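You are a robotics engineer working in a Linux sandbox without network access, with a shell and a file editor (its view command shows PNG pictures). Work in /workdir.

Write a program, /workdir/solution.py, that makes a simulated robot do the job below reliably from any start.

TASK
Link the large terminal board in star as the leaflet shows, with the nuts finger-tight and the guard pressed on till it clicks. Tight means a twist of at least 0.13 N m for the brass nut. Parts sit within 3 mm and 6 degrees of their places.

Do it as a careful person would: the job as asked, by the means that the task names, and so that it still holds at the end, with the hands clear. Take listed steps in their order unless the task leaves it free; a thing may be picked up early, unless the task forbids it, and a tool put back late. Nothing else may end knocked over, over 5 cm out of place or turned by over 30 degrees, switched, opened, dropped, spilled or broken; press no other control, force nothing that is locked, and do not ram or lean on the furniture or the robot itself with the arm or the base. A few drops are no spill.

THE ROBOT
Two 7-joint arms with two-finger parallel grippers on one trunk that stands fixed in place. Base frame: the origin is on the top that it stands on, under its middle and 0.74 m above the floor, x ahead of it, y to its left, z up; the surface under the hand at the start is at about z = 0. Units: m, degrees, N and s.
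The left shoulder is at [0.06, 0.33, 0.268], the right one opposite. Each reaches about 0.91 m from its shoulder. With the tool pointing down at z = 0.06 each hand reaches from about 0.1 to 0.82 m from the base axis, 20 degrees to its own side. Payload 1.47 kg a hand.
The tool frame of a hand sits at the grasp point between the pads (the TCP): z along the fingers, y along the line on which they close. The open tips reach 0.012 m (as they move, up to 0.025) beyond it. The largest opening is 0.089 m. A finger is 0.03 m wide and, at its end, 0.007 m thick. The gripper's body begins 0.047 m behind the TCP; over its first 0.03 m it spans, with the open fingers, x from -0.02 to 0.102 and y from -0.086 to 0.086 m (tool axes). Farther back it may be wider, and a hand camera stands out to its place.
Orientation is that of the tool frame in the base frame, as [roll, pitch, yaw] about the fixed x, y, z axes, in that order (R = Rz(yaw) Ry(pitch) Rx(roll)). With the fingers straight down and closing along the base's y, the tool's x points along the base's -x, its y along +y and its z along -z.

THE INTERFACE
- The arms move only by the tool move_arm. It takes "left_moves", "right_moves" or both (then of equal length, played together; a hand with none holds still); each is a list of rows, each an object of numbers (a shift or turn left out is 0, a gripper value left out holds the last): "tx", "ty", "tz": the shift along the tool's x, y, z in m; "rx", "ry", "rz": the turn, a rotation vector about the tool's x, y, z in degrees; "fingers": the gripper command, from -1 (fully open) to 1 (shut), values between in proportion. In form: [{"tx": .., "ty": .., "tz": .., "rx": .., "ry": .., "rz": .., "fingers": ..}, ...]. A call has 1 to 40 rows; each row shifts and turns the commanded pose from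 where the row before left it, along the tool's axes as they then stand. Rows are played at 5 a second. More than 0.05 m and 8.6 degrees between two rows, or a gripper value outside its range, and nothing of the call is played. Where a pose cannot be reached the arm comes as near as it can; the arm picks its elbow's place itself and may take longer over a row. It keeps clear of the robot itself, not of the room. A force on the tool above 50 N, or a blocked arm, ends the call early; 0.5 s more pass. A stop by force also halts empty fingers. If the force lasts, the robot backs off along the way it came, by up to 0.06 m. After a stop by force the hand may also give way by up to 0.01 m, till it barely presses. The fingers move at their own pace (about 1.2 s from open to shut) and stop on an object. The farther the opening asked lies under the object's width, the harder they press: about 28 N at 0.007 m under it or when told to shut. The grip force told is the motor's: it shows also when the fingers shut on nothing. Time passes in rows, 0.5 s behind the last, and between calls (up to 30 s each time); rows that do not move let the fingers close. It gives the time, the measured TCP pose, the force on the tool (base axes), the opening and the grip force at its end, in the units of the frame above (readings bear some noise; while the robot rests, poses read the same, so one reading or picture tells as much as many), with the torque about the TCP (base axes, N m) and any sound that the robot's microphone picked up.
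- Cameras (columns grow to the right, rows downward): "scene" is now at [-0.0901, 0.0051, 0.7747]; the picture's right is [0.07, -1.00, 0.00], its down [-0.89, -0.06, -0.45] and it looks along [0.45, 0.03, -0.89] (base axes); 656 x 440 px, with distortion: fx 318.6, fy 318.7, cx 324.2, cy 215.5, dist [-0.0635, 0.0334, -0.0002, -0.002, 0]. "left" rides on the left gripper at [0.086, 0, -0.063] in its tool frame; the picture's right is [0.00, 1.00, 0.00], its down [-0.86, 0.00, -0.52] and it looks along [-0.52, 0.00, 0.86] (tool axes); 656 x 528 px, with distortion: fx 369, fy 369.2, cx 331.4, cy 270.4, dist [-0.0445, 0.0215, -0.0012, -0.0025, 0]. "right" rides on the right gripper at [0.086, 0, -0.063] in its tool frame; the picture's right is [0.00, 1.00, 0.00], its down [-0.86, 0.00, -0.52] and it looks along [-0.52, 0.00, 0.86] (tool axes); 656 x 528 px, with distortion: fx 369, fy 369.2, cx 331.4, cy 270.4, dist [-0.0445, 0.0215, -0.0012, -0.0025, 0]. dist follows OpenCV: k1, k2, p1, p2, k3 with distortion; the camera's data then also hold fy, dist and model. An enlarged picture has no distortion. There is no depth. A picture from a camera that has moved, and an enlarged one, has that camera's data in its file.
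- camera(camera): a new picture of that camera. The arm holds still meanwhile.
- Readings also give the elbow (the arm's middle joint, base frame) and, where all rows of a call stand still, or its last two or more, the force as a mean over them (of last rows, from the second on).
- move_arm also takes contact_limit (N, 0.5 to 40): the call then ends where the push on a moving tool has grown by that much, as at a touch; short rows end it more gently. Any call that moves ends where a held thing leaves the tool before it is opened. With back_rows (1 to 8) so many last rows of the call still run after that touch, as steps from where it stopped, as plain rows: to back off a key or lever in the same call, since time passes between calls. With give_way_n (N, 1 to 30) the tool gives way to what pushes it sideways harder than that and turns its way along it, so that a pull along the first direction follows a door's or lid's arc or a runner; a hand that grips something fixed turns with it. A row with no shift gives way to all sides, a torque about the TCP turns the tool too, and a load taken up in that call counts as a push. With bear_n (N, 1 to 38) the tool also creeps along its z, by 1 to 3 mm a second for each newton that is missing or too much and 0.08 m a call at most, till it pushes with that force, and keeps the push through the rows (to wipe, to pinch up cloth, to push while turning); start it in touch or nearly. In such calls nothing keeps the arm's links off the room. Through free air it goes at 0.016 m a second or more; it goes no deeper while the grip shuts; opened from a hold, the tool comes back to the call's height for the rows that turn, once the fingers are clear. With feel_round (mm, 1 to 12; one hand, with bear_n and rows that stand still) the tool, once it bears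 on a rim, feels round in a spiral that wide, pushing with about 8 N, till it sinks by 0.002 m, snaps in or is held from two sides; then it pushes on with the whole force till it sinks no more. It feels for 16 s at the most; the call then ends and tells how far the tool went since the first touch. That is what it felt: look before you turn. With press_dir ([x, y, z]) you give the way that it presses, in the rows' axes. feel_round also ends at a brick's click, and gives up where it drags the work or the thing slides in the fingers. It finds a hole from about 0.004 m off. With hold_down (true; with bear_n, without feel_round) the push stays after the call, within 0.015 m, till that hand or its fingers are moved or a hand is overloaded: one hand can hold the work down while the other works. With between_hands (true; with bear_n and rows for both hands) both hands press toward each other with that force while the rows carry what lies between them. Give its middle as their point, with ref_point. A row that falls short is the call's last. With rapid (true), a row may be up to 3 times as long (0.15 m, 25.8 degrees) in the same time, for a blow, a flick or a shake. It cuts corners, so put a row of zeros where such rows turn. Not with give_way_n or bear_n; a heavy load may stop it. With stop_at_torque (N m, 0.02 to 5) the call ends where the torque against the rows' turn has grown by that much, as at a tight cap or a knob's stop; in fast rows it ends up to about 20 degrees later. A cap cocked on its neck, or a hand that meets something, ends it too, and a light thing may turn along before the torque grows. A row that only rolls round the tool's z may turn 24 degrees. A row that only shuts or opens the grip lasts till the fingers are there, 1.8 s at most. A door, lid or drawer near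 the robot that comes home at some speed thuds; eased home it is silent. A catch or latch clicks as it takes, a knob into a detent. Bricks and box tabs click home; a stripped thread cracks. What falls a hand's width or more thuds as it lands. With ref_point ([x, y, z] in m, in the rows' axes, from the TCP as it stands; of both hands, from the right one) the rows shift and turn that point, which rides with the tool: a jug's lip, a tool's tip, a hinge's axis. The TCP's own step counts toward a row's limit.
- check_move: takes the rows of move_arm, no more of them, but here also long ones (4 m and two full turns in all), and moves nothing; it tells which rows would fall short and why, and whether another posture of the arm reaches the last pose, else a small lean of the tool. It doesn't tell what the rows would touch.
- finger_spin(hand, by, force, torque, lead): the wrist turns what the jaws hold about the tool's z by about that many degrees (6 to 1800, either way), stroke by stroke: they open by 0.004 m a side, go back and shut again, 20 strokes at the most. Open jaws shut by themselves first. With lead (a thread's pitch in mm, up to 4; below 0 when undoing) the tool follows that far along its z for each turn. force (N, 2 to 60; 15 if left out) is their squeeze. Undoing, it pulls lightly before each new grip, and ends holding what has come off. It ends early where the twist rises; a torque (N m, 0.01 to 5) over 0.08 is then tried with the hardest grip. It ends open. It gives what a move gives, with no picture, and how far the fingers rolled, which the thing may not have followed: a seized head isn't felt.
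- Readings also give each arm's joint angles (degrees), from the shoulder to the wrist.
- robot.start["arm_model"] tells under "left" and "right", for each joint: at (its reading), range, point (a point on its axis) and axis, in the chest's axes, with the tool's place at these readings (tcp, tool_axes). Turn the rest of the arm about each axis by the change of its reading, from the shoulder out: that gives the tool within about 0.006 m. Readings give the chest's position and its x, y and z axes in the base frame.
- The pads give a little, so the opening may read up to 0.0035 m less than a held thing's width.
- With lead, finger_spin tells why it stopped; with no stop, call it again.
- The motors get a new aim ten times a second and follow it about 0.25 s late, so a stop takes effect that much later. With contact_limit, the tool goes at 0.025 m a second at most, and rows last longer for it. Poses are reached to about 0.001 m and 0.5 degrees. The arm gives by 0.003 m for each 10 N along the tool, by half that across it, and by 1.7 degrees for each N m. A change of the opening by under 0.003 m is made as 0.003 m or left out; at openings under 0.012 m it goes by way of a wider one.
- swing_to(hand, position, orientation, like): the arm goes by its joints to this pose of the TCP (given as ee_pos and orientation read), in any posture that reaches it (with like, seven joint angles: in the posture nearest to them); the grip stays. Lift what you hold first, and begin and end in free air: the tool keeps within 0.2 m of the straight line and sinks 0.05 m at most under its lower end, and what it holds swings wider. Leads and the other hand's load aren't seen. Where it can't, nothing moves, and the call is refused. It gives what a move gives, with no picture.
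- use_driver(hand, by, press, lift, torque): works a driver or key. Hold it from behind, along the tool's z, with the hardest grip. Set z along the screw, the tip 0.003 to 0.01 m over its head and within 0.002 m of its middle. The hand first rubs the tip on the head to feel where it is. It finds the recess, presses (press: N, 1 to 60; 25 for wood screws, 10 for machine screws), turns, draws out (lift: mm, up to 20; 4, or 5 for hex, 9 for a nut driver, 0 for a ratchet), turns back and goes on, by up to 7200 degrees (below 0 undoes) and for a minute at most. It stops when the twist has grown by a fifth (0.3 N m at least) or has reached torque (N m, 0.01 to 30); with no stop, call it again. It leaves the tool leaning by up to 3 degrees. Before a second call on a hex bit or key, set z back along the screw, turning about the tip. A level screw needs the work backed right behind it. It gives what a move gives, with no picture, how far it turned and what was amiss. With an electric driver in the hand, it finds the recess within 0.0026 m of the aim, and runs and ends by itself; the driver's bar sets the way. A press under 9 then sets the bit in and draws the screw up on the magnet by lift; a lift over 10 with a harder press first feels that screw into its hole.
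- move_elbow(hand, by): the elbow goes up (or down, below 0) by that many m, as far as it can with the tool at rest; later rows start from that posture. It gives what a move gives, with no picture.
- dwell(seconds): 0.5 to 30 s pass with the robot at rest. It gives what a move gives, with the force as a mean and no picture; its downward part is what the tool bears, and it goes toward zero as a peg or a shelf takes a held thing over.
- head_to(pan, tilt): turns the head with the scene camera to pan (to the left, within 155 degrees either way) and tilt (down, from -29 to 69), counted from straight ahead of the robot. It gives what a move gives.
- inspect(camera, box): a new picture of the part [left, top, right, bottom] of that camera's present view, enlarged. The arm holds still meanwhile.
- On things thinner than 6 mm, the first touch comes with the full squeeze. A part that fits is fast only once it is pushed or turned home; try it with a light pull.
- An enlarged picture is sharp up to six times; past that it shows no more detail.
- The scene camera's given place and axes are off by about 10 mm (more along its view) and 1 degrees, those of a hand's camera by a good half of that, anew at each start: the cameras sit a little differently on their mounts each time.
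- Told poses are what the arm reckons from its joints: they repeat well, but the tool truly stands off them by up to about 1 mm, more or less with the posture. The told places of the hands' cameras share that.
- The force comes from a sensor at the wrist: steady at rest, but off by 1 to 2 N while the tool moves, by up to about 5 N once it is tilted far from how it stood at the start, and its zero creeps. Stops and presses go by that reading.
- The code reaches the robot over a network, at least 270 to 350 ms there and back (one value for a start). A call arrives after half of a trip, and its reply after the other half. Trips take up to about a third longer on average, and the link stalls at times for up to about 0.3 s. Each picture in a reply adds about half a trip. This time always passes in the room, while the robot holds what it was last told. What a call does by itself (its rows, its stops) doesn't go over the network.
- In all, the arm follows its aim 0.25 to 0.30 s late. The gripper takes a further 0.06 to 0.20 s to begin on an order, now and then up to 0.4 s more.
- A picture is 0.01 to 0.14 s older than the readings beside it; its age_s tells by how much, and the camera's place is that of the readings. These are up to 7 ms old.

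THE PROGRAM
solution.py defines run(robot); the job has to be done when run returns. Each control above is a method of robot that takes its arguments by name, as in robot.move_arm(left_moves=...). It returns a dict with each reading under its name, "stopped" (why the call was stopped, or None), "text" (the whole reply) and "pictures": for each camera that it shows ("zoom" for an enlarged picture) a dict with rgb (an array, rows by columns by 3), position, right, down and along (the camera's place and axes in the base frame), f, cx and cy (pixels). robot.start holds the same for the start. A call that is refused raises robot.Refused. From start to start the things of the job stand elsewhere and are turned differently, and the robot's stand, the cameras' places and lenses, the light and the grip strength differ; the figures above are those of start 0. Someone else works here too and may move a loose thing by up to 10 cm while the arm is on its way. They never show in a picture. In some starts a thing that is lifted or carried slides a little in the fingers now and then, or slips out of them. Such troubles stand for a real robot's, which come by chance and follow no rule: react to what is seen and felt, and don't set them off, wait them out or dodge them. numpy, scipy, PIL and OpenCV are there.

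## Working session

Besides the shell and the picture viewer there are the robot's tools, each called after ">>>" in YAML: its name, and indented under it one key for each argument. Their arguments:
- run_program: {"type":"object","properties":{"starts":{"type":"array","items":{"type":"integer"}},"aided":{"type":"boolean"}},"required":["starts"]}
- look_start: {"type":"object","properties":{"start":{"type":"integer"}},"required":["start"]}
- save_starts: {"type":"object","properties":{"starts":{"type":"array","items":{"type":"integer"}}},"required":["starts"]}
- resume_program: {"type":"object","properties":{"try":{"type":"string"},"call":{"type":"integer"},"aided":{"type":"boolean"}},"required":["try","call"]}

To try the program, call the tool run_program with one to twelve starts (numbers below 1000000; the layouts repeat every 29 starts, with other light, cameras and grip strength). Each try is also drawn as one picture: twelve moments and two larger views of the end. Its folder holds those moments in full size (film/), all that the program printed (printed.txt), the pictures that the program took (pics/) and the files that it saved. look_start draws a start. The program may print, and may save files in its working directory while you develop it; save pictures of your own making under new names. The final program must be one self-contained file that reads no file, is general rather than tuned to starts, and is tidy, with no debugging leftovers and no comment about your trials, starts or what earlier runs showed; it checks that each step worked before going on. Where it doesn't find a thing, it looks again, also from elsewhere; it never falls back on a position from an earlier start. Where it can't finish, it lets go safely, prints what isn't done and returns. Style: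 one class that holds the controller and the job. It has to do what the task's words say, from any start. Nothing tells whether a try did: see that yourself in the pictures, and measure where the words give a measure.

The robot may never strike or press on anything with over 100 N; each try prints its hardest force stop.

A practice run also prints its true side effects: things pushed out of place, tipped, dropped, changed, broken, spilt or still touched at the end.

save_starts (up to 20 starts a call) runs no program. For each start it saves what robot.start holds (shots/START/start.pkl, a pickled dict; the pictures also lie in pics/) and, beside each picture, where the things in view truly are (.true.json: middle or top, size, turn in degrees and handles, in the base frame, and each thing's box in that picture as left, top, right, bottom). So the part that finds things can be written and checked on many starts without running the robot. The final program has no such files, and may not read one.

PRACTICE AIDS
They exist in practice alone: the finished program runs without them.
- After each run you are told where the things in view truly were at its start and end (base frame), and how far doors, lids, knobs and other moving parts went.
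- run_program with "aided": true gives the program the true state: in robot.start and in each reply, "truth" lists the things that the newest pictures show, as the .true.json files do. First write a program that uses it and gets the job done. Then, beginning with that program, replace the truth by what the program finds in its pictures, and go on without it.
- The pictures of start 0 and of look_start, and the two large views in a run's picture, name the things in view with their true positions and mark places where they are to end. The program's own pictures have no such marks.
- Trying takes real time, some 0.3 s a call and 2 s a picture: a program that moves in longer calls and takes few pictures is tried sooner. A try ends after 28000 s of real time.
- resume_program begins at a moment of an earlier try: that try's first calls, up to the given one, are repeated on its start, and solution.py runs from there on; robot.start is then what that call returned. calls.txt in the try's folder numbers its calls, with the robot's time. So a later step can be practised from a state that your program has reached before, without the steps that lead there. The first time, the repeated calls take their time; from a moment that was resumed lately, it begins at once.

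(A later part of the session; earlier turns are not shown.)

>>> run_program:
  starts: [247,250,268,269,270,271,272,273]
  aided: true

```text
start 247: the program ran to its end; ended at 1304 s after 622 calls; force stops 0; side effects: none; picture: runs/033_start247/film.png
truly, at the start (base frame, m): star link middle [0.34, 0.11, 0.018], turned 0.0 degrees; phase barrier middle [0.295, -0.302, 0.03], turned -90.0 degrees; phase barrier middle [0.295, -0.358, 0.03], turned -90.0 degrees; brass nut middle [0.301, 0.194, 0.005], turned 39.0 degrees; brass nut middle [0.467, 0.058, 0.005], turned 46.0 degrees; brass nut middle [0.38, 0.198, 0.005], turned 130.0 degrees; finger guard middle [0.519, -0.425, 0.016], turned -178.0 degrees; leaflet middle [0.647, -0.131, 0.133], turned -94.0 degrees
truly, at the end (base frame, m): star link middle [0.382, -0.101, 0.046], turned -90.0 degrees; phase barrier middle [0.335, -0.078, 0.06], turned -90.0 degrees; phase barrier middle [0.335, -0.123, 0.06], turned 90.0 degrees; brass nut middle [0.301, 0.194, 0.005], turned 39.0 degrees; brass nut middle [0.467, 0.058, 0.005], turned 46.0 degrees; brass nut middle [0.38, 0.198, 0.005], turned 130.0 degrees; finger guard middle [0.383, -0.102, 0.055], turned -90.0 degrees
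All parts are in their places, but the guard was not heard to click.
t 1303.8 calls 622 astray []

start 250: the program ran to its end; ended at 1629 s after 853 calls; force stops 0; side effects: none; picture: runs/033_start250/film.png
truly, at the start (base frame, m): star link middle [0.34, 0.11, 0.018], turned 0.0 degrees; phase barrier middle [0.295, -0.302, 0.03], turned -90.0 degrees; phase barrier middle [0.295, -0.358, 0.03], turned -90.0 degrees; brass nut middle [0.427, 0.217, 0.005], turned -45.0 degrees; brass nut middle [0.208, -0.022, 0.005], turned 152.0 degrees; brass nut middle [0.486, 0.036, 0.005], turned -94.0 degrees; finger guard middle [0.472, -0.396, 0.016], turned -99.0 degrees; leaflet middle [0.665, -0.047, 0.133], turned -97.0 degrees
truly, at the end (base frame, m): star link middle [0.344, 0.052, 0.002], turned -160.0 degrees; phase barrier middle [0.335, -0.077, 0.06], turned -90.0 degrees; phase barrier middle [0.335, -0.123, 0.06], turned -90.0 degrees; brass nut middle [0.427, 0.217, 0.005], turned -45.0 degrees; brass nut middle [0.208, -0.022, 0.005], turned 152.0 degrees; brass nut middle [0.486, 0.036, 0.005], turned -94.0 degrees; finger guard middle [0.382, -0.1, 0.053], turned 90.0 degrees
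FAILED link dev: search cut short
All parts are in their places, but the guard was not heard to click.
t 1628.9 calls 853 astray []

start 268: the program ran to its end; ended at 1497 s after 701 calls; force stops 0; side effects: none; picture: runs/033_start268/film.png
truly, at the start (base frame, m): star link middle [0.34, 0.16, 0.018], turned 0.0 degrees; phase barrier middle [0.295, -0.252, 0.03], turned -90.0 degrees; phase barrier middle [0.295, -0.308, 0.03], turned -90.0 degrees; brass nut middle [0.365, 0.326, 0.005], turned -147.0 degrees; brass nut middle [0.412, 0.383, 0.005], turned 9.0 degrees; brass nut middle [0.332, 0.103, 0.005], turned -103.0 degrees; finger guard middle [0.322, -0.386, 0.016], turned 153.0 degrees; leaflet middle [0.621, 0.065, 0.133], turned -79.0 degrees
truly, at the end (base frame, m): star link middle [0.382, -0.05, 0.046], turned 90.0 degrees; phase barrier middle [0.335, -0.028, 0.06], turned -90.0 degrees; phase barrier middle [0.335, -0.072, 0.06], turned -90.0 degrees; brass nut middle [0.365, 0.326, 0.005], turned -147.0 degrees; brass nut middle [0.412, 0.383, 0.005], turned 9.0 degrees; brass nut middle [0.332, 0.103, 0.005], turned -103.0 degrees; finger guard middle [0.423, -0.071, 0.048], turned -90.0 degrees
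FAILED guard dev: search cut short
All parts are in their places, but the guard was not heard to click.
t 1496.5 calls 701 astray []

start 269: the program ran to its end; ended at 1040 s after 516 calls; force stops 0; side effects: none; picture: runs/033_start269/film.png
truly, at the start (base frame, m): star link middle [0.34, 0.162, 0.018], turned 1.0 degrees; phase barrier middle [0.295, -0.252, 0.03], turned -90.0 degrees; phase barrier middle [0.295, -0.308, 0.03], turned -90.0 degrees; brass nut middle [0.233, 0.039, 0.005], turned 88.0 degrees; brass nut middle [0.344, 0.287, 0.005], turned -90.0 degrees; brass nut middle [0.202, -0.038, 0.005], turned 117.0 degrees; finger guard middle [0.176, -0.279, 0.016], turned -175.0 degrees; leaflet middle [0.699, -0.029, 0.133], turned -90.0 degrees
truly, at the end (base frame, m): star link middle [0.382, -0.05, 0.046], turned -90.0 degrees; phase barrier middle [0.335, -0.027, 0.06], turned -90.0 degrees; phase barrier middle [0.335, -0.072, 0.06], turned -90.0 degrees; brass nut middle [0.233, 0.039, 0.005], turned 88.0 degrees; brass nut middle [0.344, 0.287, 0.005], turned -90.0 degrees; brass nut middle [0.202, -0.038, 0.005], turned 117.0 degrees; finger guard middle [0.383, -0.05, 0.053], turned 90.0 degrees
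All parts are in their places, but the guard was not heard to click.
t 1040.2 calls 516 astray []

start 270: the program ran to its end; ended at 1358 s after 725 calls; force stops 0; side effects: tb barrier1 is still touched; picture: runs/033_start270/film.png
truly, at the start (base frame, m): star link middle [0.19, 0.21, 0.018], turned 0.0 degrees; phase barrier middle [0.145, -0.202, 0.03], turned -90.0 degrees; phase barrier middle [0.145, -0.258, 0.03], turned -90.0 degrees; brass nut middle [0.294, 0.277, 0.005], turned -85.0 degrees; brass nut middle [0.322, 0.164, 0.005], turned 100.0 degrees; brass nut middle [0.204, 0.318, 0.005], turned 70.0 degrees; finger guard middle [0.039, -0.151, 0.016], turned -152.0 degrees; leaflet middle [0.508, 0.113, 0.133], turned -89.0 degrees
truly, at the end (base frame, m): star link middle [0.232, 0.0, 0.046], turned 90.0 degrees; phase barrier middle [0.185, -0.023, 0.06], turned -90.0 degrees; phase barrier middle [0.062, -0.005, 0.02], turned -157.0 degrees; brass nut middle [0.294, 0.277, 0.005], turned -85.0 degrees; brass nut middle [0.322, 0.164, 0.005], turned 100.0 degrees; brass nut middle [0.204, 0.318, 0.005], turned 70.0 degrees; finger guard middle [0.232, 0.0, 0.053], turned 90.0 degrees
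All parts are in their places, but the guard was not heard to click.
t 1357.5 calls 725 astray []

start 271: the program ran to its end; ended at 1522 s after 751 calls; force stops 1, the hardest at 50 N; side effects: none; picture: runs/033_start271/film.png
truly, at the start (base frame, m): star link middle [0.29, 0.21, 0.018], turned 0.0 degrees; phase barrier middle [0.245, -0.202, 0.03], turned -90.0 degrees; phase barrier middle [0.245, -0.258, 0.03], turned -90.0 degrees; brass nut middle [0.385, 0.193, 0.005], turned -134.0 degrees; brass nut middle [0.203, 0.234, 0.005], turned 72.0 degrees; brass nut middle [0.317, 0.158, 0.005], turned -78.0 degrees; finger guard middle [0.131, -0.021, 0.016], turned -146.0 degrees; leaflet middle [0.546, 0.137, 0.133], turned -89.0 degrees
truly, at the end (base frame, m): star link middle [0.333, 0.0, 0.046], turned -90.0 degrees; phase barrier middle [0.285, -0.023, 0.06], turned 90.0 degrees; phase barrier middle [0.285, 0.023, 0.06], turned -90.0 degrees; brass nut middle [0.385, 0.193, 0.005], turned -134.0 degrees; brass nut middle [0.203, 0.234, 0.005], turned 72.0 degrees; brass nut middle [0.317, 0.158, 0.005], turned -78.0 degrees; finger guard middle [0.332, 0.0, 0.053], turned -90.0 degrees
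All parts are in their places, but the guard was not heard to click.
t 1521.8 calls 751 astray []

start 272: the program ran to its end; ended at 1415 s after 715 calls; force stops 0; side effects: none; picture: runs/033_start272/film.png
truly, at the start (base frame, m): star link middle [0.29, 0.16, 0.018], turned 0.0 degrees; phase barrier middle [0.245, -0.252, 0.03], turned -90.0 degrees; phase barrier middle [0.245, -0.308, 0.03], turned -90.0 degrees; brass nut middle [0.139, -0.015, 0.005], turned -87.0 degrees; brass nut middle [0.14, 0.108, 0.005], turned -10.0 degrees; brass nut middle [0.348, 0.343, 0.005], turned 104.0 degrees; finger guard middle [0.446, -0.043, 0.016], turned -76.0 degrees; leaflet middle [0.661, -0.063, 0.133], turned -97.0 degrees
truly, at the end (base frame, m): star link middle [0.333, -0.05, 0.046], turned 90.0 degrees; phase barrier middle [0.285, -0.072, 0.06], turned 90.0 degrees; phase barrier middle [0.285, -0.028, 0.06], turned -90.0 degrees; brass nut middle [0.139, -0.015, 0.005], turned -87.0 degrees; brass nut middle [0.14, 0.108, 0.005], turned -10.0 degrees; brass nut middle [0.348, 0.343, 0.005], turned 104.0 degrees; finger guard middle [0.333, -0.05, 0.053], turned -90.0 degrees
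All parts are in their places, but the guard was not heard to click.
t 1414.8 calls 715 astray []

start 273: the program ran to its end; ended at 1336 s after 675 calls; force stops 0; side effects: none; picture: runs/033_start273/film.png
truly, at the start (base frame, m): star link middle [0.29, 0.16, 0.018], turned 0.0 degrees; phase barrier middle [0.245, -0.252, 0.03], turned -90.0 degrees; phase barrier middle [0.245, -0.308, 0.03], turned -90.0 degrees; brass nut middle [0.302, 0.113, 0.005], turned -120.0 degrees; brass nut middle [0.43, 0.022, 0.005], turned 41.0 degrees; finger guard middle [0.339, -0.359, 0.016], turned -173.0 degrees; leaflet middle [0.617, -0.067, 0.133], turned -104.0 degrees
truly, at the end (base frame, m): star link middle [0.333, -0.049, 0.046], turned -90.0 degrees; phase barrier middle [0.285, -0.028, 0.06], turned -90.0 degrees; phase barrier middle [0.285, -0.072, 0.06], turned -90.0 degrees; brass nut middle [0.17, -0.119, 0.005], turned -112.0 degrees; brass nut middle [0.302, 0.113, 0.005], turned -120.0 degrees; brass nut middle [0.43, 0.022, 0.005], turned 41.0 degrees; finger guard middle [0.333, -0.05, 0.053], turned -90.0 degrees
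All parts are in their places, but the guard was not heard to click.
t 1335.5 calls 675 astray []
```

```bash
cd /workdir; cat tmp/ev.py; python3 tmp/ev.py 033_start270 0 400 | cut -c1-230 | grep -n -i -E "barrier|DROP|seen_at|press_home|check_hold" | head -90
```

```text
import sys,re
# usage: ev.py run [first] [n]: events of a log
L=open(f'/workdir/runs/{sys.argv[1]}/log.txt').read().split('\n')
out=[f'{i}:'+re.sub(r'\s+',' ',l)[:190] for i,l in enumerate(L) if (re.match(r'[<>D]',l) and not re.search(r'fix_board|calibrate|match|> carry|> insert|< pick|> pick|> study|furnit|> press|> lay|< lay_',l)) or 'stopped in' in l and 'changed' not in l]
a=int(sys.argv[2]) if len(sys.argv)>2 else 0; n=int(sys.argv[3]) if len(sys.argv)>3 else 40
print('\n'.join(out[a:a+n])); print(len(out))
7:73:DROPPED link 14
24:217:< check_hold = None moved [ 0. 0. 0. 0. 0. -0.] err [-0.4 -1. 0.4] yaw 0.1 tilt 179 (1.5s)
26:226:< seen_at link = [-0.6 0.3 3.4 0.1 1.7 0.3] q 0.57 (0.2s)
28:228:> fit barrier [-25. 22.5 60. 0. 0. 0. ]
29:234:< plan_grasp barrier = right cost 37 gap 16 grip 0 [ 160.5 -201.8 66. 179.8 -15. 0. ] (1.1s)
30:239:< settle barrier = [0.91, [ 144.9 -201.7 30. 0.1 0. 0. ]] err [-0.1 0.3 0. ] yaw 0.1 tilt 0 (0.1s)
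31:240:< plan_grasp barrier = right cost 36 gap 16 grip 0 [ 159.4 -201.6 66. -179.9 -15. 0. ] (1.0s)
32:246:< take barrier = True (0.0s)
33:251:DROPPED barrier 5
36:276:< plan_grasp barrier = right cost 320 gap 52 grip 1 [167.8 -68.1 60.6 -90.2 -15. 0. ] (2.3s)
37:283:< take barrier = True (0.0s)
39:293:< check_hold = None moved [-0. -0. -0. -0. 0. 0.] err [ 0.6 -0.3 3.3] yaw -0.7 tilt 1 (0.7s)
41:304:< press_home = True (0.0s)
42:310:< seen_at barrier = [ 0.6 0.3 1. -0.4 -0.3 1.1] q 0.35 (0.3s)
43:311:< fit = None [('barrier', [0.185, 0.023, 0.06], -90.0, 0), ('barrier', [0.145, -0.258, 0.03], -90.0, 0)] (16.4s)
44:312:> fit barrier [-25. -22.5 60. 0. 0. 0. ]
45:322:< plan_grasp barrier = right cost 50 gap 16 grip 0 [ 165.9 -257.9 67.1 179.8 -28. 0. ] (1.3s)
46:327:< settle barrier = [0.74, [ 144.4 -257.7 30. 0. 0. 0. ]] err [-0.6 0.3 0. ] yaw 0.0 tilt 0 (0.1s)
47:336:< plan_grasp barrier = right cost 48 gap 16 grip 0 [ 164.1 -257.7 67.1 -180. -28. 0. ] (1.1s)
49:344:< take barrier = False (0.0s)
51:403:< plan_grasp barrier = right cost 58 gap 16 grip 0 [ 164.8 -257.2 67.5 0.1 28. 0. ] (1.4s)
52:410:< take barrier = True (0.0s)
54:415:DROPPED barrier 19
60:469:< plan_grasp barrier = left cost 97 gap 16 grip 2 [184.3 22.5 108.1 0.4 0. 0. ] (1.1s)
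61:477:< take barrier = False (0.0s)
63:500:< plan_grasp barrier = left cost 15 gap 16 grip 0 [ 184.5 22.2 104.4 -179.1 0. 0. ] (2.0s)
64:507:< take barrier = True (0.0s)
66:517:< check_hold = None moved [ 0. 0. -9.4 0. 0. 0. ] err [-1. -0.6 0.9] yaw -0.3 tilt 2 (0.7s)
68:527:< press_home = True (0.0s)
69:533:< seen_at barrier = [ 0.5 -0. 0.8 0.4 0.1 -0.1] q 0.50 (0.3s)
70:534:< fit = None [('barrier', [0.185, -0.022, 0.06], -90.0, 0), ('barrier', [0.062, -0.005, 0.02], -156.0, 90)] (60.8s)
76:557:DROPPED guard 9
90:693:DROPPED guard 35
96:734:< check_hold = None moved [ 0. -0. -0. 0. 0. -0.] err [-0.4 -0.1 0. ] yaw -0.1 tilt 0 (1.2s)
```

```bash
cd /workdir; python3 tmp/ev.py 033_start250 0 75 | cut -c1-220
```

```text
32:> fit link [22.5 0. 45.5 90. 0. 0. ]
39:< fix_scene = None mount [ 6.4 -7.6 -17.1 0.4 0.2 -0.1] leaflet [650. -38.6 132.1 -9. 29. 0. ] (2.1s)
56:< plan_grasp link = left cost 16 gap 34 grip 0 [339.8 111. 34. 179.9 0. 0. ] (1.4s)
60:< settle link = [0.86, [339.5 110.6 17.5 0.3 0. 0. ]] err [-0.5 0.6 -0.5] yaw 0.3 tilt 0 (0.1s)
61:< plan_grasp link = left cost 15 gap 34 grip 0 [ 339.5 110.6 34. -179.7 0. 0. ] (1.3s)
67:< take link = True (0.0s)
72:DROPPED link 15
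73:< carry = None (0.1s)
96:< study = [344.4 52.1 2.2 20.4 -0.1 0.3] err [0.4 0.1 0.2] yaw 0.4 tilt 0 q [0.86, 0.86] (11.9s)
97:< plan_grasp link = left cost 337 gap 27 grip 1 [376.3 63.9 25.8 20.4 0. 0. ] (1.1s)
98:< drags 0
104:< take link = False (0.0s)
126:< study = [ 344.2 52. 2.3 -159.6 0.1 -0.1] err [ 0.2 -0. 0.3] yaw 0.4 tilt 0 q [0.88, 0.86] (11.5s)
127:< plan_grasp link = left cost 342 gap 27 grip 1 [ 376.1 63.8 25.8 -159.6 0. 0. ] (1.2s)
128:< drags 0
134:< take link = False (0.0s)
156:< study = [344.3 51.9 2.1 20.4 -0.2 0.1] err [ 0.3 -0.1 0.1] yaw 0.4 tilt 0 q [0.89, 0.86] (11.3s)
157:< plan_grasp link = left cost 352 gap 34 grip 1 [ 312.4 40.1 25.8 -159.6 0. 0. ] (1.1s)
163:< take link = False (0.0s)
185:< study = [ 344.4 51.9 1.9 -159.6 0.1 -0.1] err [ 0.4 -0.1 -0.1] yaw 0.4 tilt 0 q [0.89, 0.86] (11.1s)
186:< plan_grasp link = left cost 355 gap 34 grip 1 [312.5 40.1 25.8 20.4 0. 0. ] (1.1s)
187:< drags 0
193:< take link = False (0.0s)
215:< study = [344.4 51.8 2.2 20.4 -0.1 -0.1] err [ 0.4 -0.2 0.2] yaw 0.4 tilt 0 q [0.89, 0.86] (11.0s)
216:< plan_grasp link = left cost 358 gap 27 grip 1 [395.9 71. 25.8 20.4 0. 0. ] (1.1s)
217:< drags 0
223:< take link = False (0.0s)
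245:< study = [ 344.4 51.9 2. -159.6 0.1 0.5] err [ 0.4 -0.1 -0. ] yaw 0.4 tilt 0 q [0.89, 0.86] (12.6s)
246:< plan_grasp link = left cost 363 gap 27 grip 1 [ 395.9 71.1 25.8 -159.6 0. 0. ] (1.3s)
252:< take link = False (0.0s)
274:< study = [ 344.4 51.9 1.8 -159.6 0.2 0.3] err [ 0.4 -0.1 -0.2] yaw 0.4 tilt 0 q [0.89, 0.86] (13.4s)
275:< plan_grasp link = left cost 368 gap 34 grip 1 [ 292.9 32.7 25.8 -159.6 0. 0. ] (1.3s)
276:< drags 0
282:< take link = False (0.0s)
304:< study = [ 344.3 51.9 2.1 -159.6 0.1 -0.3] err [ 0.3 -0.1 0.1] yaw 0.4 tilt 0 q [0.89, 0.86] (13.3s)
305:< plan_grasp link = left cost 379 gap 34 grip 1 [292.7 32.7 25.8 20.4 0. 0. ] (1.3s)
306:< drags 0
312:< take link = False (0.0s)
313:< FAILED link dev: search cut short
314:> fit barrier [-25. 22.5 60. 0. 0. 0. ]
321:< plan_grasp barrier = right cost 1 gap 16 grip 0 [ 294.6 -300.9 63. 179.3 0. 0. ] (1.6s)
326:< settle barrier = [0.93, [ 294.5 -301.1 30. -0.1 0. 0. ]] err [-0.5 0.9 0. ] yaw -0.1 tilt 0 (0.1s)
327:< plan_grasp barrier = right cost 0 gap 16 grip 0 [ 294.5 -301.1 63. 179.9 0. 0. ] (1.6s)
333:< take barrier = True (0.0s)
338:DROPPED barrier 2
339:< carry = None (0.1s)
362:< study = [ 313.7 -242.7 8.8 153.8 -5.6 -101.2] err [-0.3 1.3 0.8] yaw -26.2 tilt 101 q [0.92, 0.92] (10.0s)
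363:< plan_grasp barrier = right cost 131 gap 52 grip 3 [ 315.7 -243.6 30.7 63.8 0. 5.6] (1.1s)
370:< take barrier = True (0.0s)
373:< laying_route [ 294.2 -590.1 26.6 177. 11.1 0. ] [ 298.9 -590.3 4.6 87. 0. 90. ] (2.8s)
402:< study = [ 300.8 -589.4 2.8 87.1 -0.2 90.1] err [-0.2 1.6 0.8] yaw -20.9 tilt 90 q [0.94, 0.94] (10.3s)
403:< plan_grasp barrier = right cost 100 gap 52 grip 1 [ 320.5 -590.4 27.4 -2.9 52. 0. ] (0.2s)
411:< take barrier = True (0.0s)
414:< laying_route [ 294.2 -590.1 43.1 131.8 -37.8 0. ] [ 277.5 -571.4 24. 42. 0. -0. ] (8.5s)
415: #435 t841 move_arm r [26] [ 310.1 -589.5 135.1 51.9 16. -0. ] F [-0.1 -0.1 -0.4] g30.0 ['heard: thud', 'stopped in row 12 (right hand): the held thing left the tool; the commanded pose is n
441:< study = [ 239.5 -633.1 2.7 79.1 -0.1 -90.1] err [0.5 0.9 0.7] yaw 78.1 tilt 90 q [0.94, 0.93] (9.9s)
442:< plan_grasp barrier = right cost 93 gap 52 grip 1 [ 220.2 -629.4 27.4 169.1 52. 0. ] (0.1s)
450:< take barrier = True (0.0s)
453:< laying_route [ 391.7 -571. 43.9 144.1 -38.4 -0. ] [ 371.2 -556.1 24. -126. 0. 0. ] (6.8s)
482:< study = [ 371.5 -554.8 24.5 -126. 0. 0. ] err [0.5 1.2 0.5] yaw -0.0 tilt 0 q [0.89, 0.94] (10.0s)
483:< plan_grasp barrier = right cost 5 gap 16 grip 0 [ 371.5 -554.8 57.5 -126. 0. 0. ] (0.4s)
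490:< take barrier = True (0.0s)
495:< carry = [-25. 22.5 60. 180. 0. 0. ] (0.1s)
500:< check_hold = None moved [ 0. 0. -4.6 -0. 0. 0. ] err [0.6 0. 0.2] yaw 0.1 tilt 0 (0.6s)
503:< insert = True (0.7s)
510:< press_home = True (0.0s)
516:< seen_at barrier = [ 0.6 -0.1 1.3 -0.2 -0.8 0.3] q 0.33 (0.3s)
517:< fit = None [('barrier', [0.335, -0.077, 0.06], -90.0, 0), ('barrier', [0.295, -0.358, 0.03], -90.0, 0)] (65.1s)
518:> fit barrier [-25. -22.5 60. 0. 0. 0. ]
520:< plan_grasp barrier = right cost 2 gap 16 grip 0 [ 294.7 -357. 63. 179.4 0. 0. ] (1.2s)
525:< settle barrier = [0.98, [ 294.8 -357. 30. -0. 0. 0. ]] err [-0.2 1. 0. ] yaw -0.0 tilt 0 (0.1s)
526:< plan_grasp barrier = right cost 0 gap 16 grip 0 [ 294.8 -357. 63. 180. 0. 0. ] (1.2s)
532:< take barrier = True (0.0s)
537:DROPPED barrier 2
538:< carry = None (0.1s)
120
```

```bash
cd /workdir; python3 tmp/ev.py 033_start270 44 30 | cut -c1-220; sed -n 336,345p runs/033_start270/log.txt | cut -c1-260; echo; python3 tmp/ev.py 033_start268 0 400 | tail -42 | cut -c1-220
```

```text
322:< plan_grasp barrier = right cost 50 gap 16 grip 0 [ 165.9 -257.9 67.1 179.8 -28. 0. ] (1.3s)
327:< settle barrier = [0.74, [ 144.4 -257.7 30. 0. 0. 0. ]] err [-0.6 0.3 0. ] yaw 0.0 tilt 0 (0.1s)
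336:< plan_grasp barrier = right cost 48 gap 16 grip 0 [ 164.1 -257.7 67.1 -180. -28. 0. ] (1.1s)
341: #322 t619 move_arm r [3] {'contact_limit': 20} [ 164.3 -257.4 89.4 -179.7 -27.6 -0.2] F [ 0.3 0.7 -0.1] g0.0 ['stopped in row 3 (right hand): the held thing left the tool; the commanded pos
344:< take barrier = False (0.0s)
393:< study = [ 145.1 -257.2 30.4 0.1 -0.2 -0.1] err [1.1 0.8 0.4] yaw 0.1 tilt 0 q [0.61, 0.77] (9.6s)
403:< plan_grasp barrier = right cost 58 gap 16 grip 0 [ 164.8 -257.2 67.5 0.1 28. 0. ] (1.4s)
410:< take barrier = True (0.0s)
413: #395 t688 move_arm r [21] [ 165.7 -162.3 181.1 -73.4 28.2 0.1] F [ 0.4 0.3 -0.1] g0.0 ['heard: thud', 'stopped in row 13 (right hand): the held thing left the tool; the commanded pose is no
415:DROPPED barrier 19
416:< carry = None (0.1s)
427:< study = None q [0.37] (10.1s)
432:< fix_scene = None mount [ 2.4 -9.4 -4.4 0. -0.2 -0.1] leaflet [487.8 120.3 132.1 0. 29. 0. ] (2.3s)
446:< study = None q [0.44] (9.5s)
468:< study = [ 184.3 22.5 71.1 -179.6 -1.2 -179.4] err [-0.7 -0.5 11.1] yaw 0.4 tilt 0 q [0.47, 0.62] (10.2s)
469:< plan_grasp barrier = left cost 97 gap 16 grip 2 [184.3 22.5 108.1 0.4 0. 0. ] (1.1s)
477:< take barrier = False (0.0s)
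499:< study = [ 184.5 22.2 71.4 -179.1 -1.8 0.1] err [-0.5 -0.8 11.4] yaw 0.9 tilt 0 q [0.52, 0.58] (10.0s)
500:< plan_grasp barrier = left cost 15 gap 16 grip 0 [ 184.5 22.2 104.4 -179.1 0. 0. ] (2.0s)
507:< take barrier = True (0.0s)
512:< carry = [-25. -22.5 60. 180. 0. 0. ] (0.1s)
517:< check_hold = None moved [ 0. 0. -9.4 0. 0. 0. ] err [-1. -0.6 0.9] yaw -0.3 tilt 2 (0.7s)
520:< insert = True (0.8s)
527:< press_home = True (0.0s)
533:< seen_at barrier = [ 0.5 -0. 0.8 0.4 0.1 -0.1] q 0.50 (0.3s)
534:< fit = None [('barrier', [0.185, -0.022, 0.06], -90.0, 0), ('barrier', [0.062, -0.005, 0.02], -156.0, 90)] (60.8s)
535:> fit guard [22.5 0. 54.5 90. 0. 0. ]
541:< plan_grasp guard = right cost 26 gap 43 grip 0 [ 45.6 -148.6 41.5 -152.3 -15. 0. ] (1.0s)
545:< settle guard = [0.74, [ 39.7 -150.2 15.5 27.9 0. 0. ]] err [ 0.7 0.8 -0.5] yaw -0.1 tilt 0 (0.1s)
546:< plan_grasp guard = right cost 24 gap 43 grip 0 [ 45.4 -147.2 41.5 -152.2 -15. 0. ] (0.9s)
98
  #316 check: no right hand would fall short: row 8 (row 8: the arm would meet the robot's body; short by 0.033 m and 0.0 degrees; no clear posture reaches the last po
< plan_grasp barrier =  right cost 48 gap 16 grip 0 [ 164.1 -257.7   67.1 -180.   -28.     0. ] (1.1s)
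  #318 t610 move_arm r [1]  [ 164.3 -257.4  141.9 -179.7  -28.1   -0.2] F [0.2 0.7 0.3] g15.6 
  #319 t614 move_arm r [3] {'contact_limit': 8} [ 164.7 -258.3   87.1  179.5  -28.1    0.4] F [0.2 0.7 0.1] g15.6 
  #320 t615 move_arm r [4] {'contact_limit': 8} [ 163.7 -257.4   67.4 -179.7  -27.7   -0.2] F [-0.1  0.9  0.2] g15.6 
  #321 t617 move_arm r [1]  [ 163.6 -257.4   67.3 -179.7  -27.6   -0.2] F [-0.1  0.9  0.1] g4.0 
  #322 t619 move_arm r [3] {'contact_limit': 20} [ 164.3 -257.4   89.4 -179.7  -27.6   -0.2] F [ 0.3  0.7 -0.1] g0.0 ['stopped in row 3 (right hand): the held thing left the tool; the commanded pose is now the measured one']
  #323 t620 move_arm r [1]  [ 164.3 -257.4   89.2 -179.7  -27.6   -0.2] F [0.2 0.6 0. ] g16.0 
  #324 t622 move_arm r [2]  [ 163.9 -257.4  142.6 -179.7  -27.8   -0.2] F [0.1 0.7 0.2] g16.0 
< take barrier = False  (0.0s)

402:< plan_grasp barrier = right cost 5 gap 16 grip 0 [ 294. -306.5 62.9 -179.6 0. 0. ] (1.2s)
409:< take barrier = True (0.0s)
414:< carry = [-25. -22.5 60. 180. 0. 0. ] (0.1s)
419:< check_hold = None moved [ 0. 0. 0. -0. 0. 0.] err [-0. 0.7 0.5] yaw -0.1 tilt 1 (0.8s)
422: #397 t804 move_arm r [10] {'bear_n': 14, 'feel_round': 3} [335.3 -72.5 93.1 180. -0.2 -0. ] F [-0.8 0.3 0.6] g4.1 ['the right tool went since the first touch: [-0.0008, -0.0003, -0.0119]', 
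423:< insert = True (0.8s)
430:< press_home = True (0.0s)
436:< seen_at barrier = [ 0.3 -0.1 0.5 0.1 -0.2 0.2] q 0.47 (0.3s)
437:< fit = None [('barrier', [0.335, -0.028, 0.06], -90.0, 0), ('barrier', [0.335, -0.072, 0.06], -90.0, 0)] (15.5s)
438:> fit guard [22.5 0. 54.5 90. 0. 0. ]
440:< plan_grasp guard = right cost 2 gap 43 grip 0 [ 322.8 -384.5 38.5 153.1 0. 0. ] (0.3s)
444:< settle guard = [0.69, [ 322.5 -385. 15.5 153.4 0. 0. ]] err [ 0.5 1. -0.5] yaw 0.4 tilt 0 (0.1s)
445:< plan_grasp guard = right cost 1 gap 43 grip 0 [ 322.5 -385. 38.5 153.4 0. 0. ] (0.2s)
451:< take guard = True (0.0s)
456:DROPPED guard 16
457:< carry = None (0.1s)
480:< study = [ 423.3 -69.9 48. -89.9 0.1 -138.8] err [ 0.3 1.1 -1. ] yaw 0.1 tilt 139 q [0.72, 0.76] (12.2s)
481:< plan_grasp guard = none (0.0s)
482:< drags 216 81 [409.5 -70.5 86.5 -89.9 0. 0. ] [45. 0.]
508:< study = [423.2 -69.7 48.2 90.1 -0.1 138.8] err [ 0.2 1.3 -0.8] yaw 0.1 tilt 139 q [0.76, 0.75] (12.8s)
509:< plan_grasp guard = none (0.0s)
510:< drags 216 82 [436.5 -70.5 87.7 -89.9 0. 0. ] [45. 0.]
537:< study = [ 423.1 -69.9 48.3 -89.9 0.1 -137.7] err [0.1 1.1 0.3] yaw 0.1 tilt 138 q [0.77, 0.76] (13.2s)
538:< plan_grasp guard = none (0.0s)
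539:< drags 240 84 [ 424.5 -70.5 94.2 -179.9 0. 0. ] [45. 0.]
566:< study = [ 423. -69.3 47.7 -89.9 0.2 -128.2] err [ 0. 0.7 -0.3] yaw 0.1 tilt 128 q [0.74, 0.73] (13.1s)
579:< plan_grasp guard = none (10.2s)
580:< drags 216 88 [415.5 -70.5 93.5 90.1 0. 0. ] [45. 0.]
607:< study = [ 422.1 -71.2 48.7 -89.8 0. -135.4] err [-0.9 -0.2 0.7] yaw 0.2 tilt 135 q [0.79, 0.78] (13.1s)
608:< plan_grasp guard = none (0.1s)
609:< drags 180 90 [406.5 -31.5 84.8 90.1 0. 0. ] [45. 0.]
635:< study = [422.3 -71.1 48.7 90.2 -0. 135. ] err [-0.7 -0.1 0.7] yaw 0.2 tilt 135 q [0.79, 0.77] (12.8s)
636:< plan_grasp guard = none (0.1s)
637:< drags 192 91 [ 436.5 -109.5 86.6 90.1 0. 0. ] [45. 0.]
664:< study = [ 422.3 -71.3 48.8 -89.8 0.1 -133.6] err [-0.7 -0.3 0.8] yaw 0.2 tilt 134 q [0.8, 0.76] (13.0s)
665:< plan_grasp guard = none (0.1s)
666:< drags 180 90 [ 406.5 -112.5 84.5 90.1 0. 0. ] [45. 0.]
692:< study = [ 422.2 -71.5 48.5 -89.8 0.1 -133.5] err [-0.8 -0.5 0.5] yaw 0.2 tilt 134 q [0.82, 0.78] (13.3s)
693:< plan_grasp guard = none (0.0s)
694:< drags 180 93 [436.5 -31.5 86.7 90.1 0. 0. ] [45. 0.]
700:< FAILED guard dev: search cut short
98
```

```bash
cd /workdir; sed -n 97,104p runs/033_start250/log.txt | cut -c1-260; grep -n -B8 -A3 "50 N\|force on the tool is\|too much\|overload" runs/033_start271/log.txt | cut -c1-260 | head -40; grep -h "stopped" runs/033_start271/log.txt | grep -v "changed by" | cut -c1-300; cat tmp/show.py; python3 tmp/show.py 033_start250:96 033_start268:$(grep -n '< study' runs/033_start268/log.txt | tail -1 | cut -d: -f1)
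```

```text
< study = [344.4  52.1   2.2  20.4  -0.1   0.3] err [0.4 0.1 0.2] yaw 0.4 tilt 0 q [0.86, 0.86] (11.9s)
< plan_grasp link =  left cost 337 gap 27 grip 1 [376.3  63.9  25.8  20.4   0.    0. ] (1.1s)
< drags 0
  #94 t199 move_arm l [6]  [383.4  44.9 100.9  20.8   0.1   0.1] F [0.4 0.3 0. ] g88.8 
  #95 t200 move_arm l [1]  [376.6  64.7 100.6  20.4  -0.1  -0.2] F [ 0.2 -0.2  0. ] g27.2 
  #96 t204 move_arm l [3] {'contact_limit': 8} [375.8  63.5  43.2  20.3   0.   -0.2] F [ 0.5  0.3 -0.1] g27.2 
  #97 t206 move_arm l [4] {'contact_limit': 4} [376.4  64.1  33.2  20.4   0.1   0.3] F [-0.2 -0.2  1.1] g27.2 ["stopped in row 4 (left hand): the force on the tool changed by as much as was asked; the commanded pose now lies on the row's line, as far along as 
  #98 t207 move_arm l [2]  [376.   63.9 100.9  20.5  -0.2  -0. ] F [ 0.3  0.3 -0.3] g27.2 
198-  #188 t397 move_arm r [14]  [160.5 -39.3 150.4  22.   -0.1   0. ] F [-0.7 -0.2  0.2] g88.9 
199-  #189 camera {'camera': 'right'}
200-  #190 inspect {'camera': 'right', 'box': [260, 210, 406, 328]}
201-< study = [ 187.6  -28.3    2.5 -144.8    0.1  -90.4] err [-0.4 -1.3  0.5] yaw 68.2 tilt 90 q [0.8, 0.8] (8.7s)
202-< plan_grasp barrier =  right cost 386 gap 45 grip 3 [187.6 -28.3  24.9 125.2   0.    0. ] (1.2s)
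203-< drags 24 14 [184.5 -49.5  28.5 -90.2   0.    0. ] [-22.7 -38.9]
204-  #193 t409 move_arm r [18]  [183.7 -49.2  89.  -90.2  -0.1  -0.3] F [-0.9 -0.3  0.1] g0.0 
205-  #194 t412 move_arm r [3] {'contact_limit': 8} [185.6 -50.   38.3 -90.1  -0.1   0.3] F [-0.7  0.1 -0.3] g0.0 
206:  #195 t414 move_arm r [4] {'contact_limit': 3} [184.8 -49.5  28.6 -90.    0.   -0.2] F [-0.4 -0.1 -0.1] g0.0 ['stops so far: 1, the hardest at 50 N', 'stopped in row 4 (right hand): the force on the tool passed its limit at 50 N (the readings are from aft
207:  #196 t418 move_arm r [16] {'contact_limit': 22} [162.9 -86.6  28.3 -90.1   0.2   0. ] F [0.6 1.7 4.9] g0.0 ['stops so far: 1, the hardest at 50 N']
208:  #197 t420 move_arm r [4]  [162.3 -88.3 150.1 -90.1   0.2  -0.1] F [-0.8 -0.3  0.1] g0.0 ['stops so far: 1, the hardest at 50 N']
209-> study barrier [187.6 -28.3   2.5]
210:  #199 t427 move_arm r [17]  [160.  -38.9 149.6  22.1   0.1  -0.4] F [-1.1 -0.3 -0.3] g88.9 ['stops so far: 1, the hardest at 50 N']
211-  #200 camera {'camera': 'right'}
212:  #202 t431 move_arm r [14]  [176.2  -0.9 149.9 -68.1   0.2  -0.3] F [-0.7  0.1  0. ] g88.9 ['stops so far: 1, the hardest at 50 N']
213-  #203 camera {'camera': 'right'}
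214:  #205 t436 move_arm r [14]  [ 215.8  -16.7  150.3 -157.8    0.1    0.1] F [-0.7  0.3 -0.1] g88.9 ['stops so far: 1, the hardest at 50 N']
215-  #206 camera {'camera': 'right'}
216:  #208 t441 move_arm r [14]  [198.7 -56.  150.  112.3  -0.3   0. ] F [-0.7  0.3  0. ] g88.9 ['stops so far: 1, the hardest at 50 N']
217-  #209 camera {'camera': 'right'}
218:  #211 t452 move_arm r [4]  [175.8 -93.  150.7 113.6  -0.1  -0.2] F [-0.5  0.1 -0.1] g88.9 ['stops so far: 1, the hardest at 50 N']
219-  #212 camera {'camera': 'right'}
220-  #213 inspect {'camera': 'right', 'box': [259, 211, 405, 328]}
221:  #215 t457 move_arm r [14]  [ 190.1  -54.8  149.  -156.6   -0.2    0.3] F [-0.3  0.1 -0.3] g88.9 ['stops so far: 1, the hardest at 50 N']
222-  #216 camera {'camera': 'right'}
223-  #217 inspect {'camera': 'right', 'box': [256, 208, 403, 327]}
224:  #219 t463 move_arm r [14]  [152.8 -39.6 149.1 -66.4   0.1   0.1] F [-0.9  0.   0.1] g88.9 ['stops so far: 1, the hardest at 50 N']
225-  #220 camera {'camera': 'right'}
226-  #221 inspect {'camera': 'right', 'box': [258, 209, 405, 327]}
227:  #223 t468 move_arm r [14]  [137.1 -78.1 150.8  23.5  -0.1   0. ] F [-1.1 -0.4 -0.3] g88.9 ['stops so far: 1, the hardest at 50 N']
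228-  #224 camera {'camera': 'right'}
229-  #225 inspect {'camera': 'right', 'box': [260, 210, 406, 327]}
230-< study = [163.7 -66.2   2.6  34.2  -0.2  89.8] err [-0.3 -1.2  0.6] yaw 67.2 tilt 90 q [0.95, 0.94] (9.2s)
231-< plan_grasp barrier =  right cost 106 gap 52 grip 3 [163.7 -66.2  24.9 124.2   0.    0. ] (0.7s)
232:  #227 t479 move_arm r [36]  [180.  -55.8 100.4 123.8   0.3   0.4] F [-1.1 -0.4 -0.4] g88.9 ['stops so far: 1, the hardest at 50 N']
233:  #228 t481 move_arm r [1]  [164.4 -65.8  99.8 124.4  -0.1  -0.1] F [-0.6  0.1 -0.1] g52.2 ['stops so far: 1, the hardest at 50 N']
234:  #229 t485 move_arm r [3] {'contact_limit': 8} [162.9 -66.3  40.5 124.1  -0.1  -0.2] F [-1.1  0.1 -0.3] g52.2 ['stops so far: 1, the hardest at 50 N']
235:  #230 t487 move_arm r [4] {'contact_limit': 4} [164.4 -65.6  22.8 124.   -0.1  -0.1] F [-1.   0.   1.7] g52.2 ['stops so far: 1, the hardest at 50 N', "stopped in row 4 (right hand): the force on the tool changed by as much as was asked; the commanded pos
236:  #231 t488 move_arm r [1]  [164.2 -66.   24.  124.   -0.1  -0.2] F [-0.8  0.2 -0.5] g52.2 ['stops so far: 1, the hardest at 50 N']
237:  #232 t490 move_arm r [1]  [164.3 -65.6  24.3 124.    0.2   0. ] F [-0.6  0.4  1.4] g39.9 ['stops so far: 1, the hardest at 50 N']
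  #106 t235 move_arm l [10] {'bear_n': 14, 'feel_round': 3} [331.8  -1.4  69.1  89.7  -0.1   0.2] F [-0.4  0.3  1. ] g22.0 ['the left tool went since the first touch: [-0.0001, 0.0002, -0.0154]', 'stopped in row 10 (left hand): it sank and bears again, or is held from two sides; the commanded pose i
  #195 t414 move_arm r [4] {'contact_limit': 3} [184.8 -49.5  28.6 -90.    0.   -0.2] F [-0.4 -0.1 -0.1] g0.0 ['stops so far: 1, the hardest at 50 N', 'stopped in row 4 (right hand): the force on the tool passed its limit at 50 N (the readings are from after the stop); the commanded pose is now the 
exec(open('/workdir/tmp/h.py').read())
# show.py run:line ... : the last 4 camera pictures before each line
ims=[]
for a in sys.argv[1:]:
    run,ln=a.split(':'); v=make()
    for n,l,got in walk(v,'/workdir/runs/'+run):
        if n>=int(ln): break
    ims+=[cv2.imread(g[0])[:,:,::-1] for g in [g for g in got if g[2]=='camera'][-4:]]
mont(ims,4,'/workdir/tmp/o.png',480,386)
```

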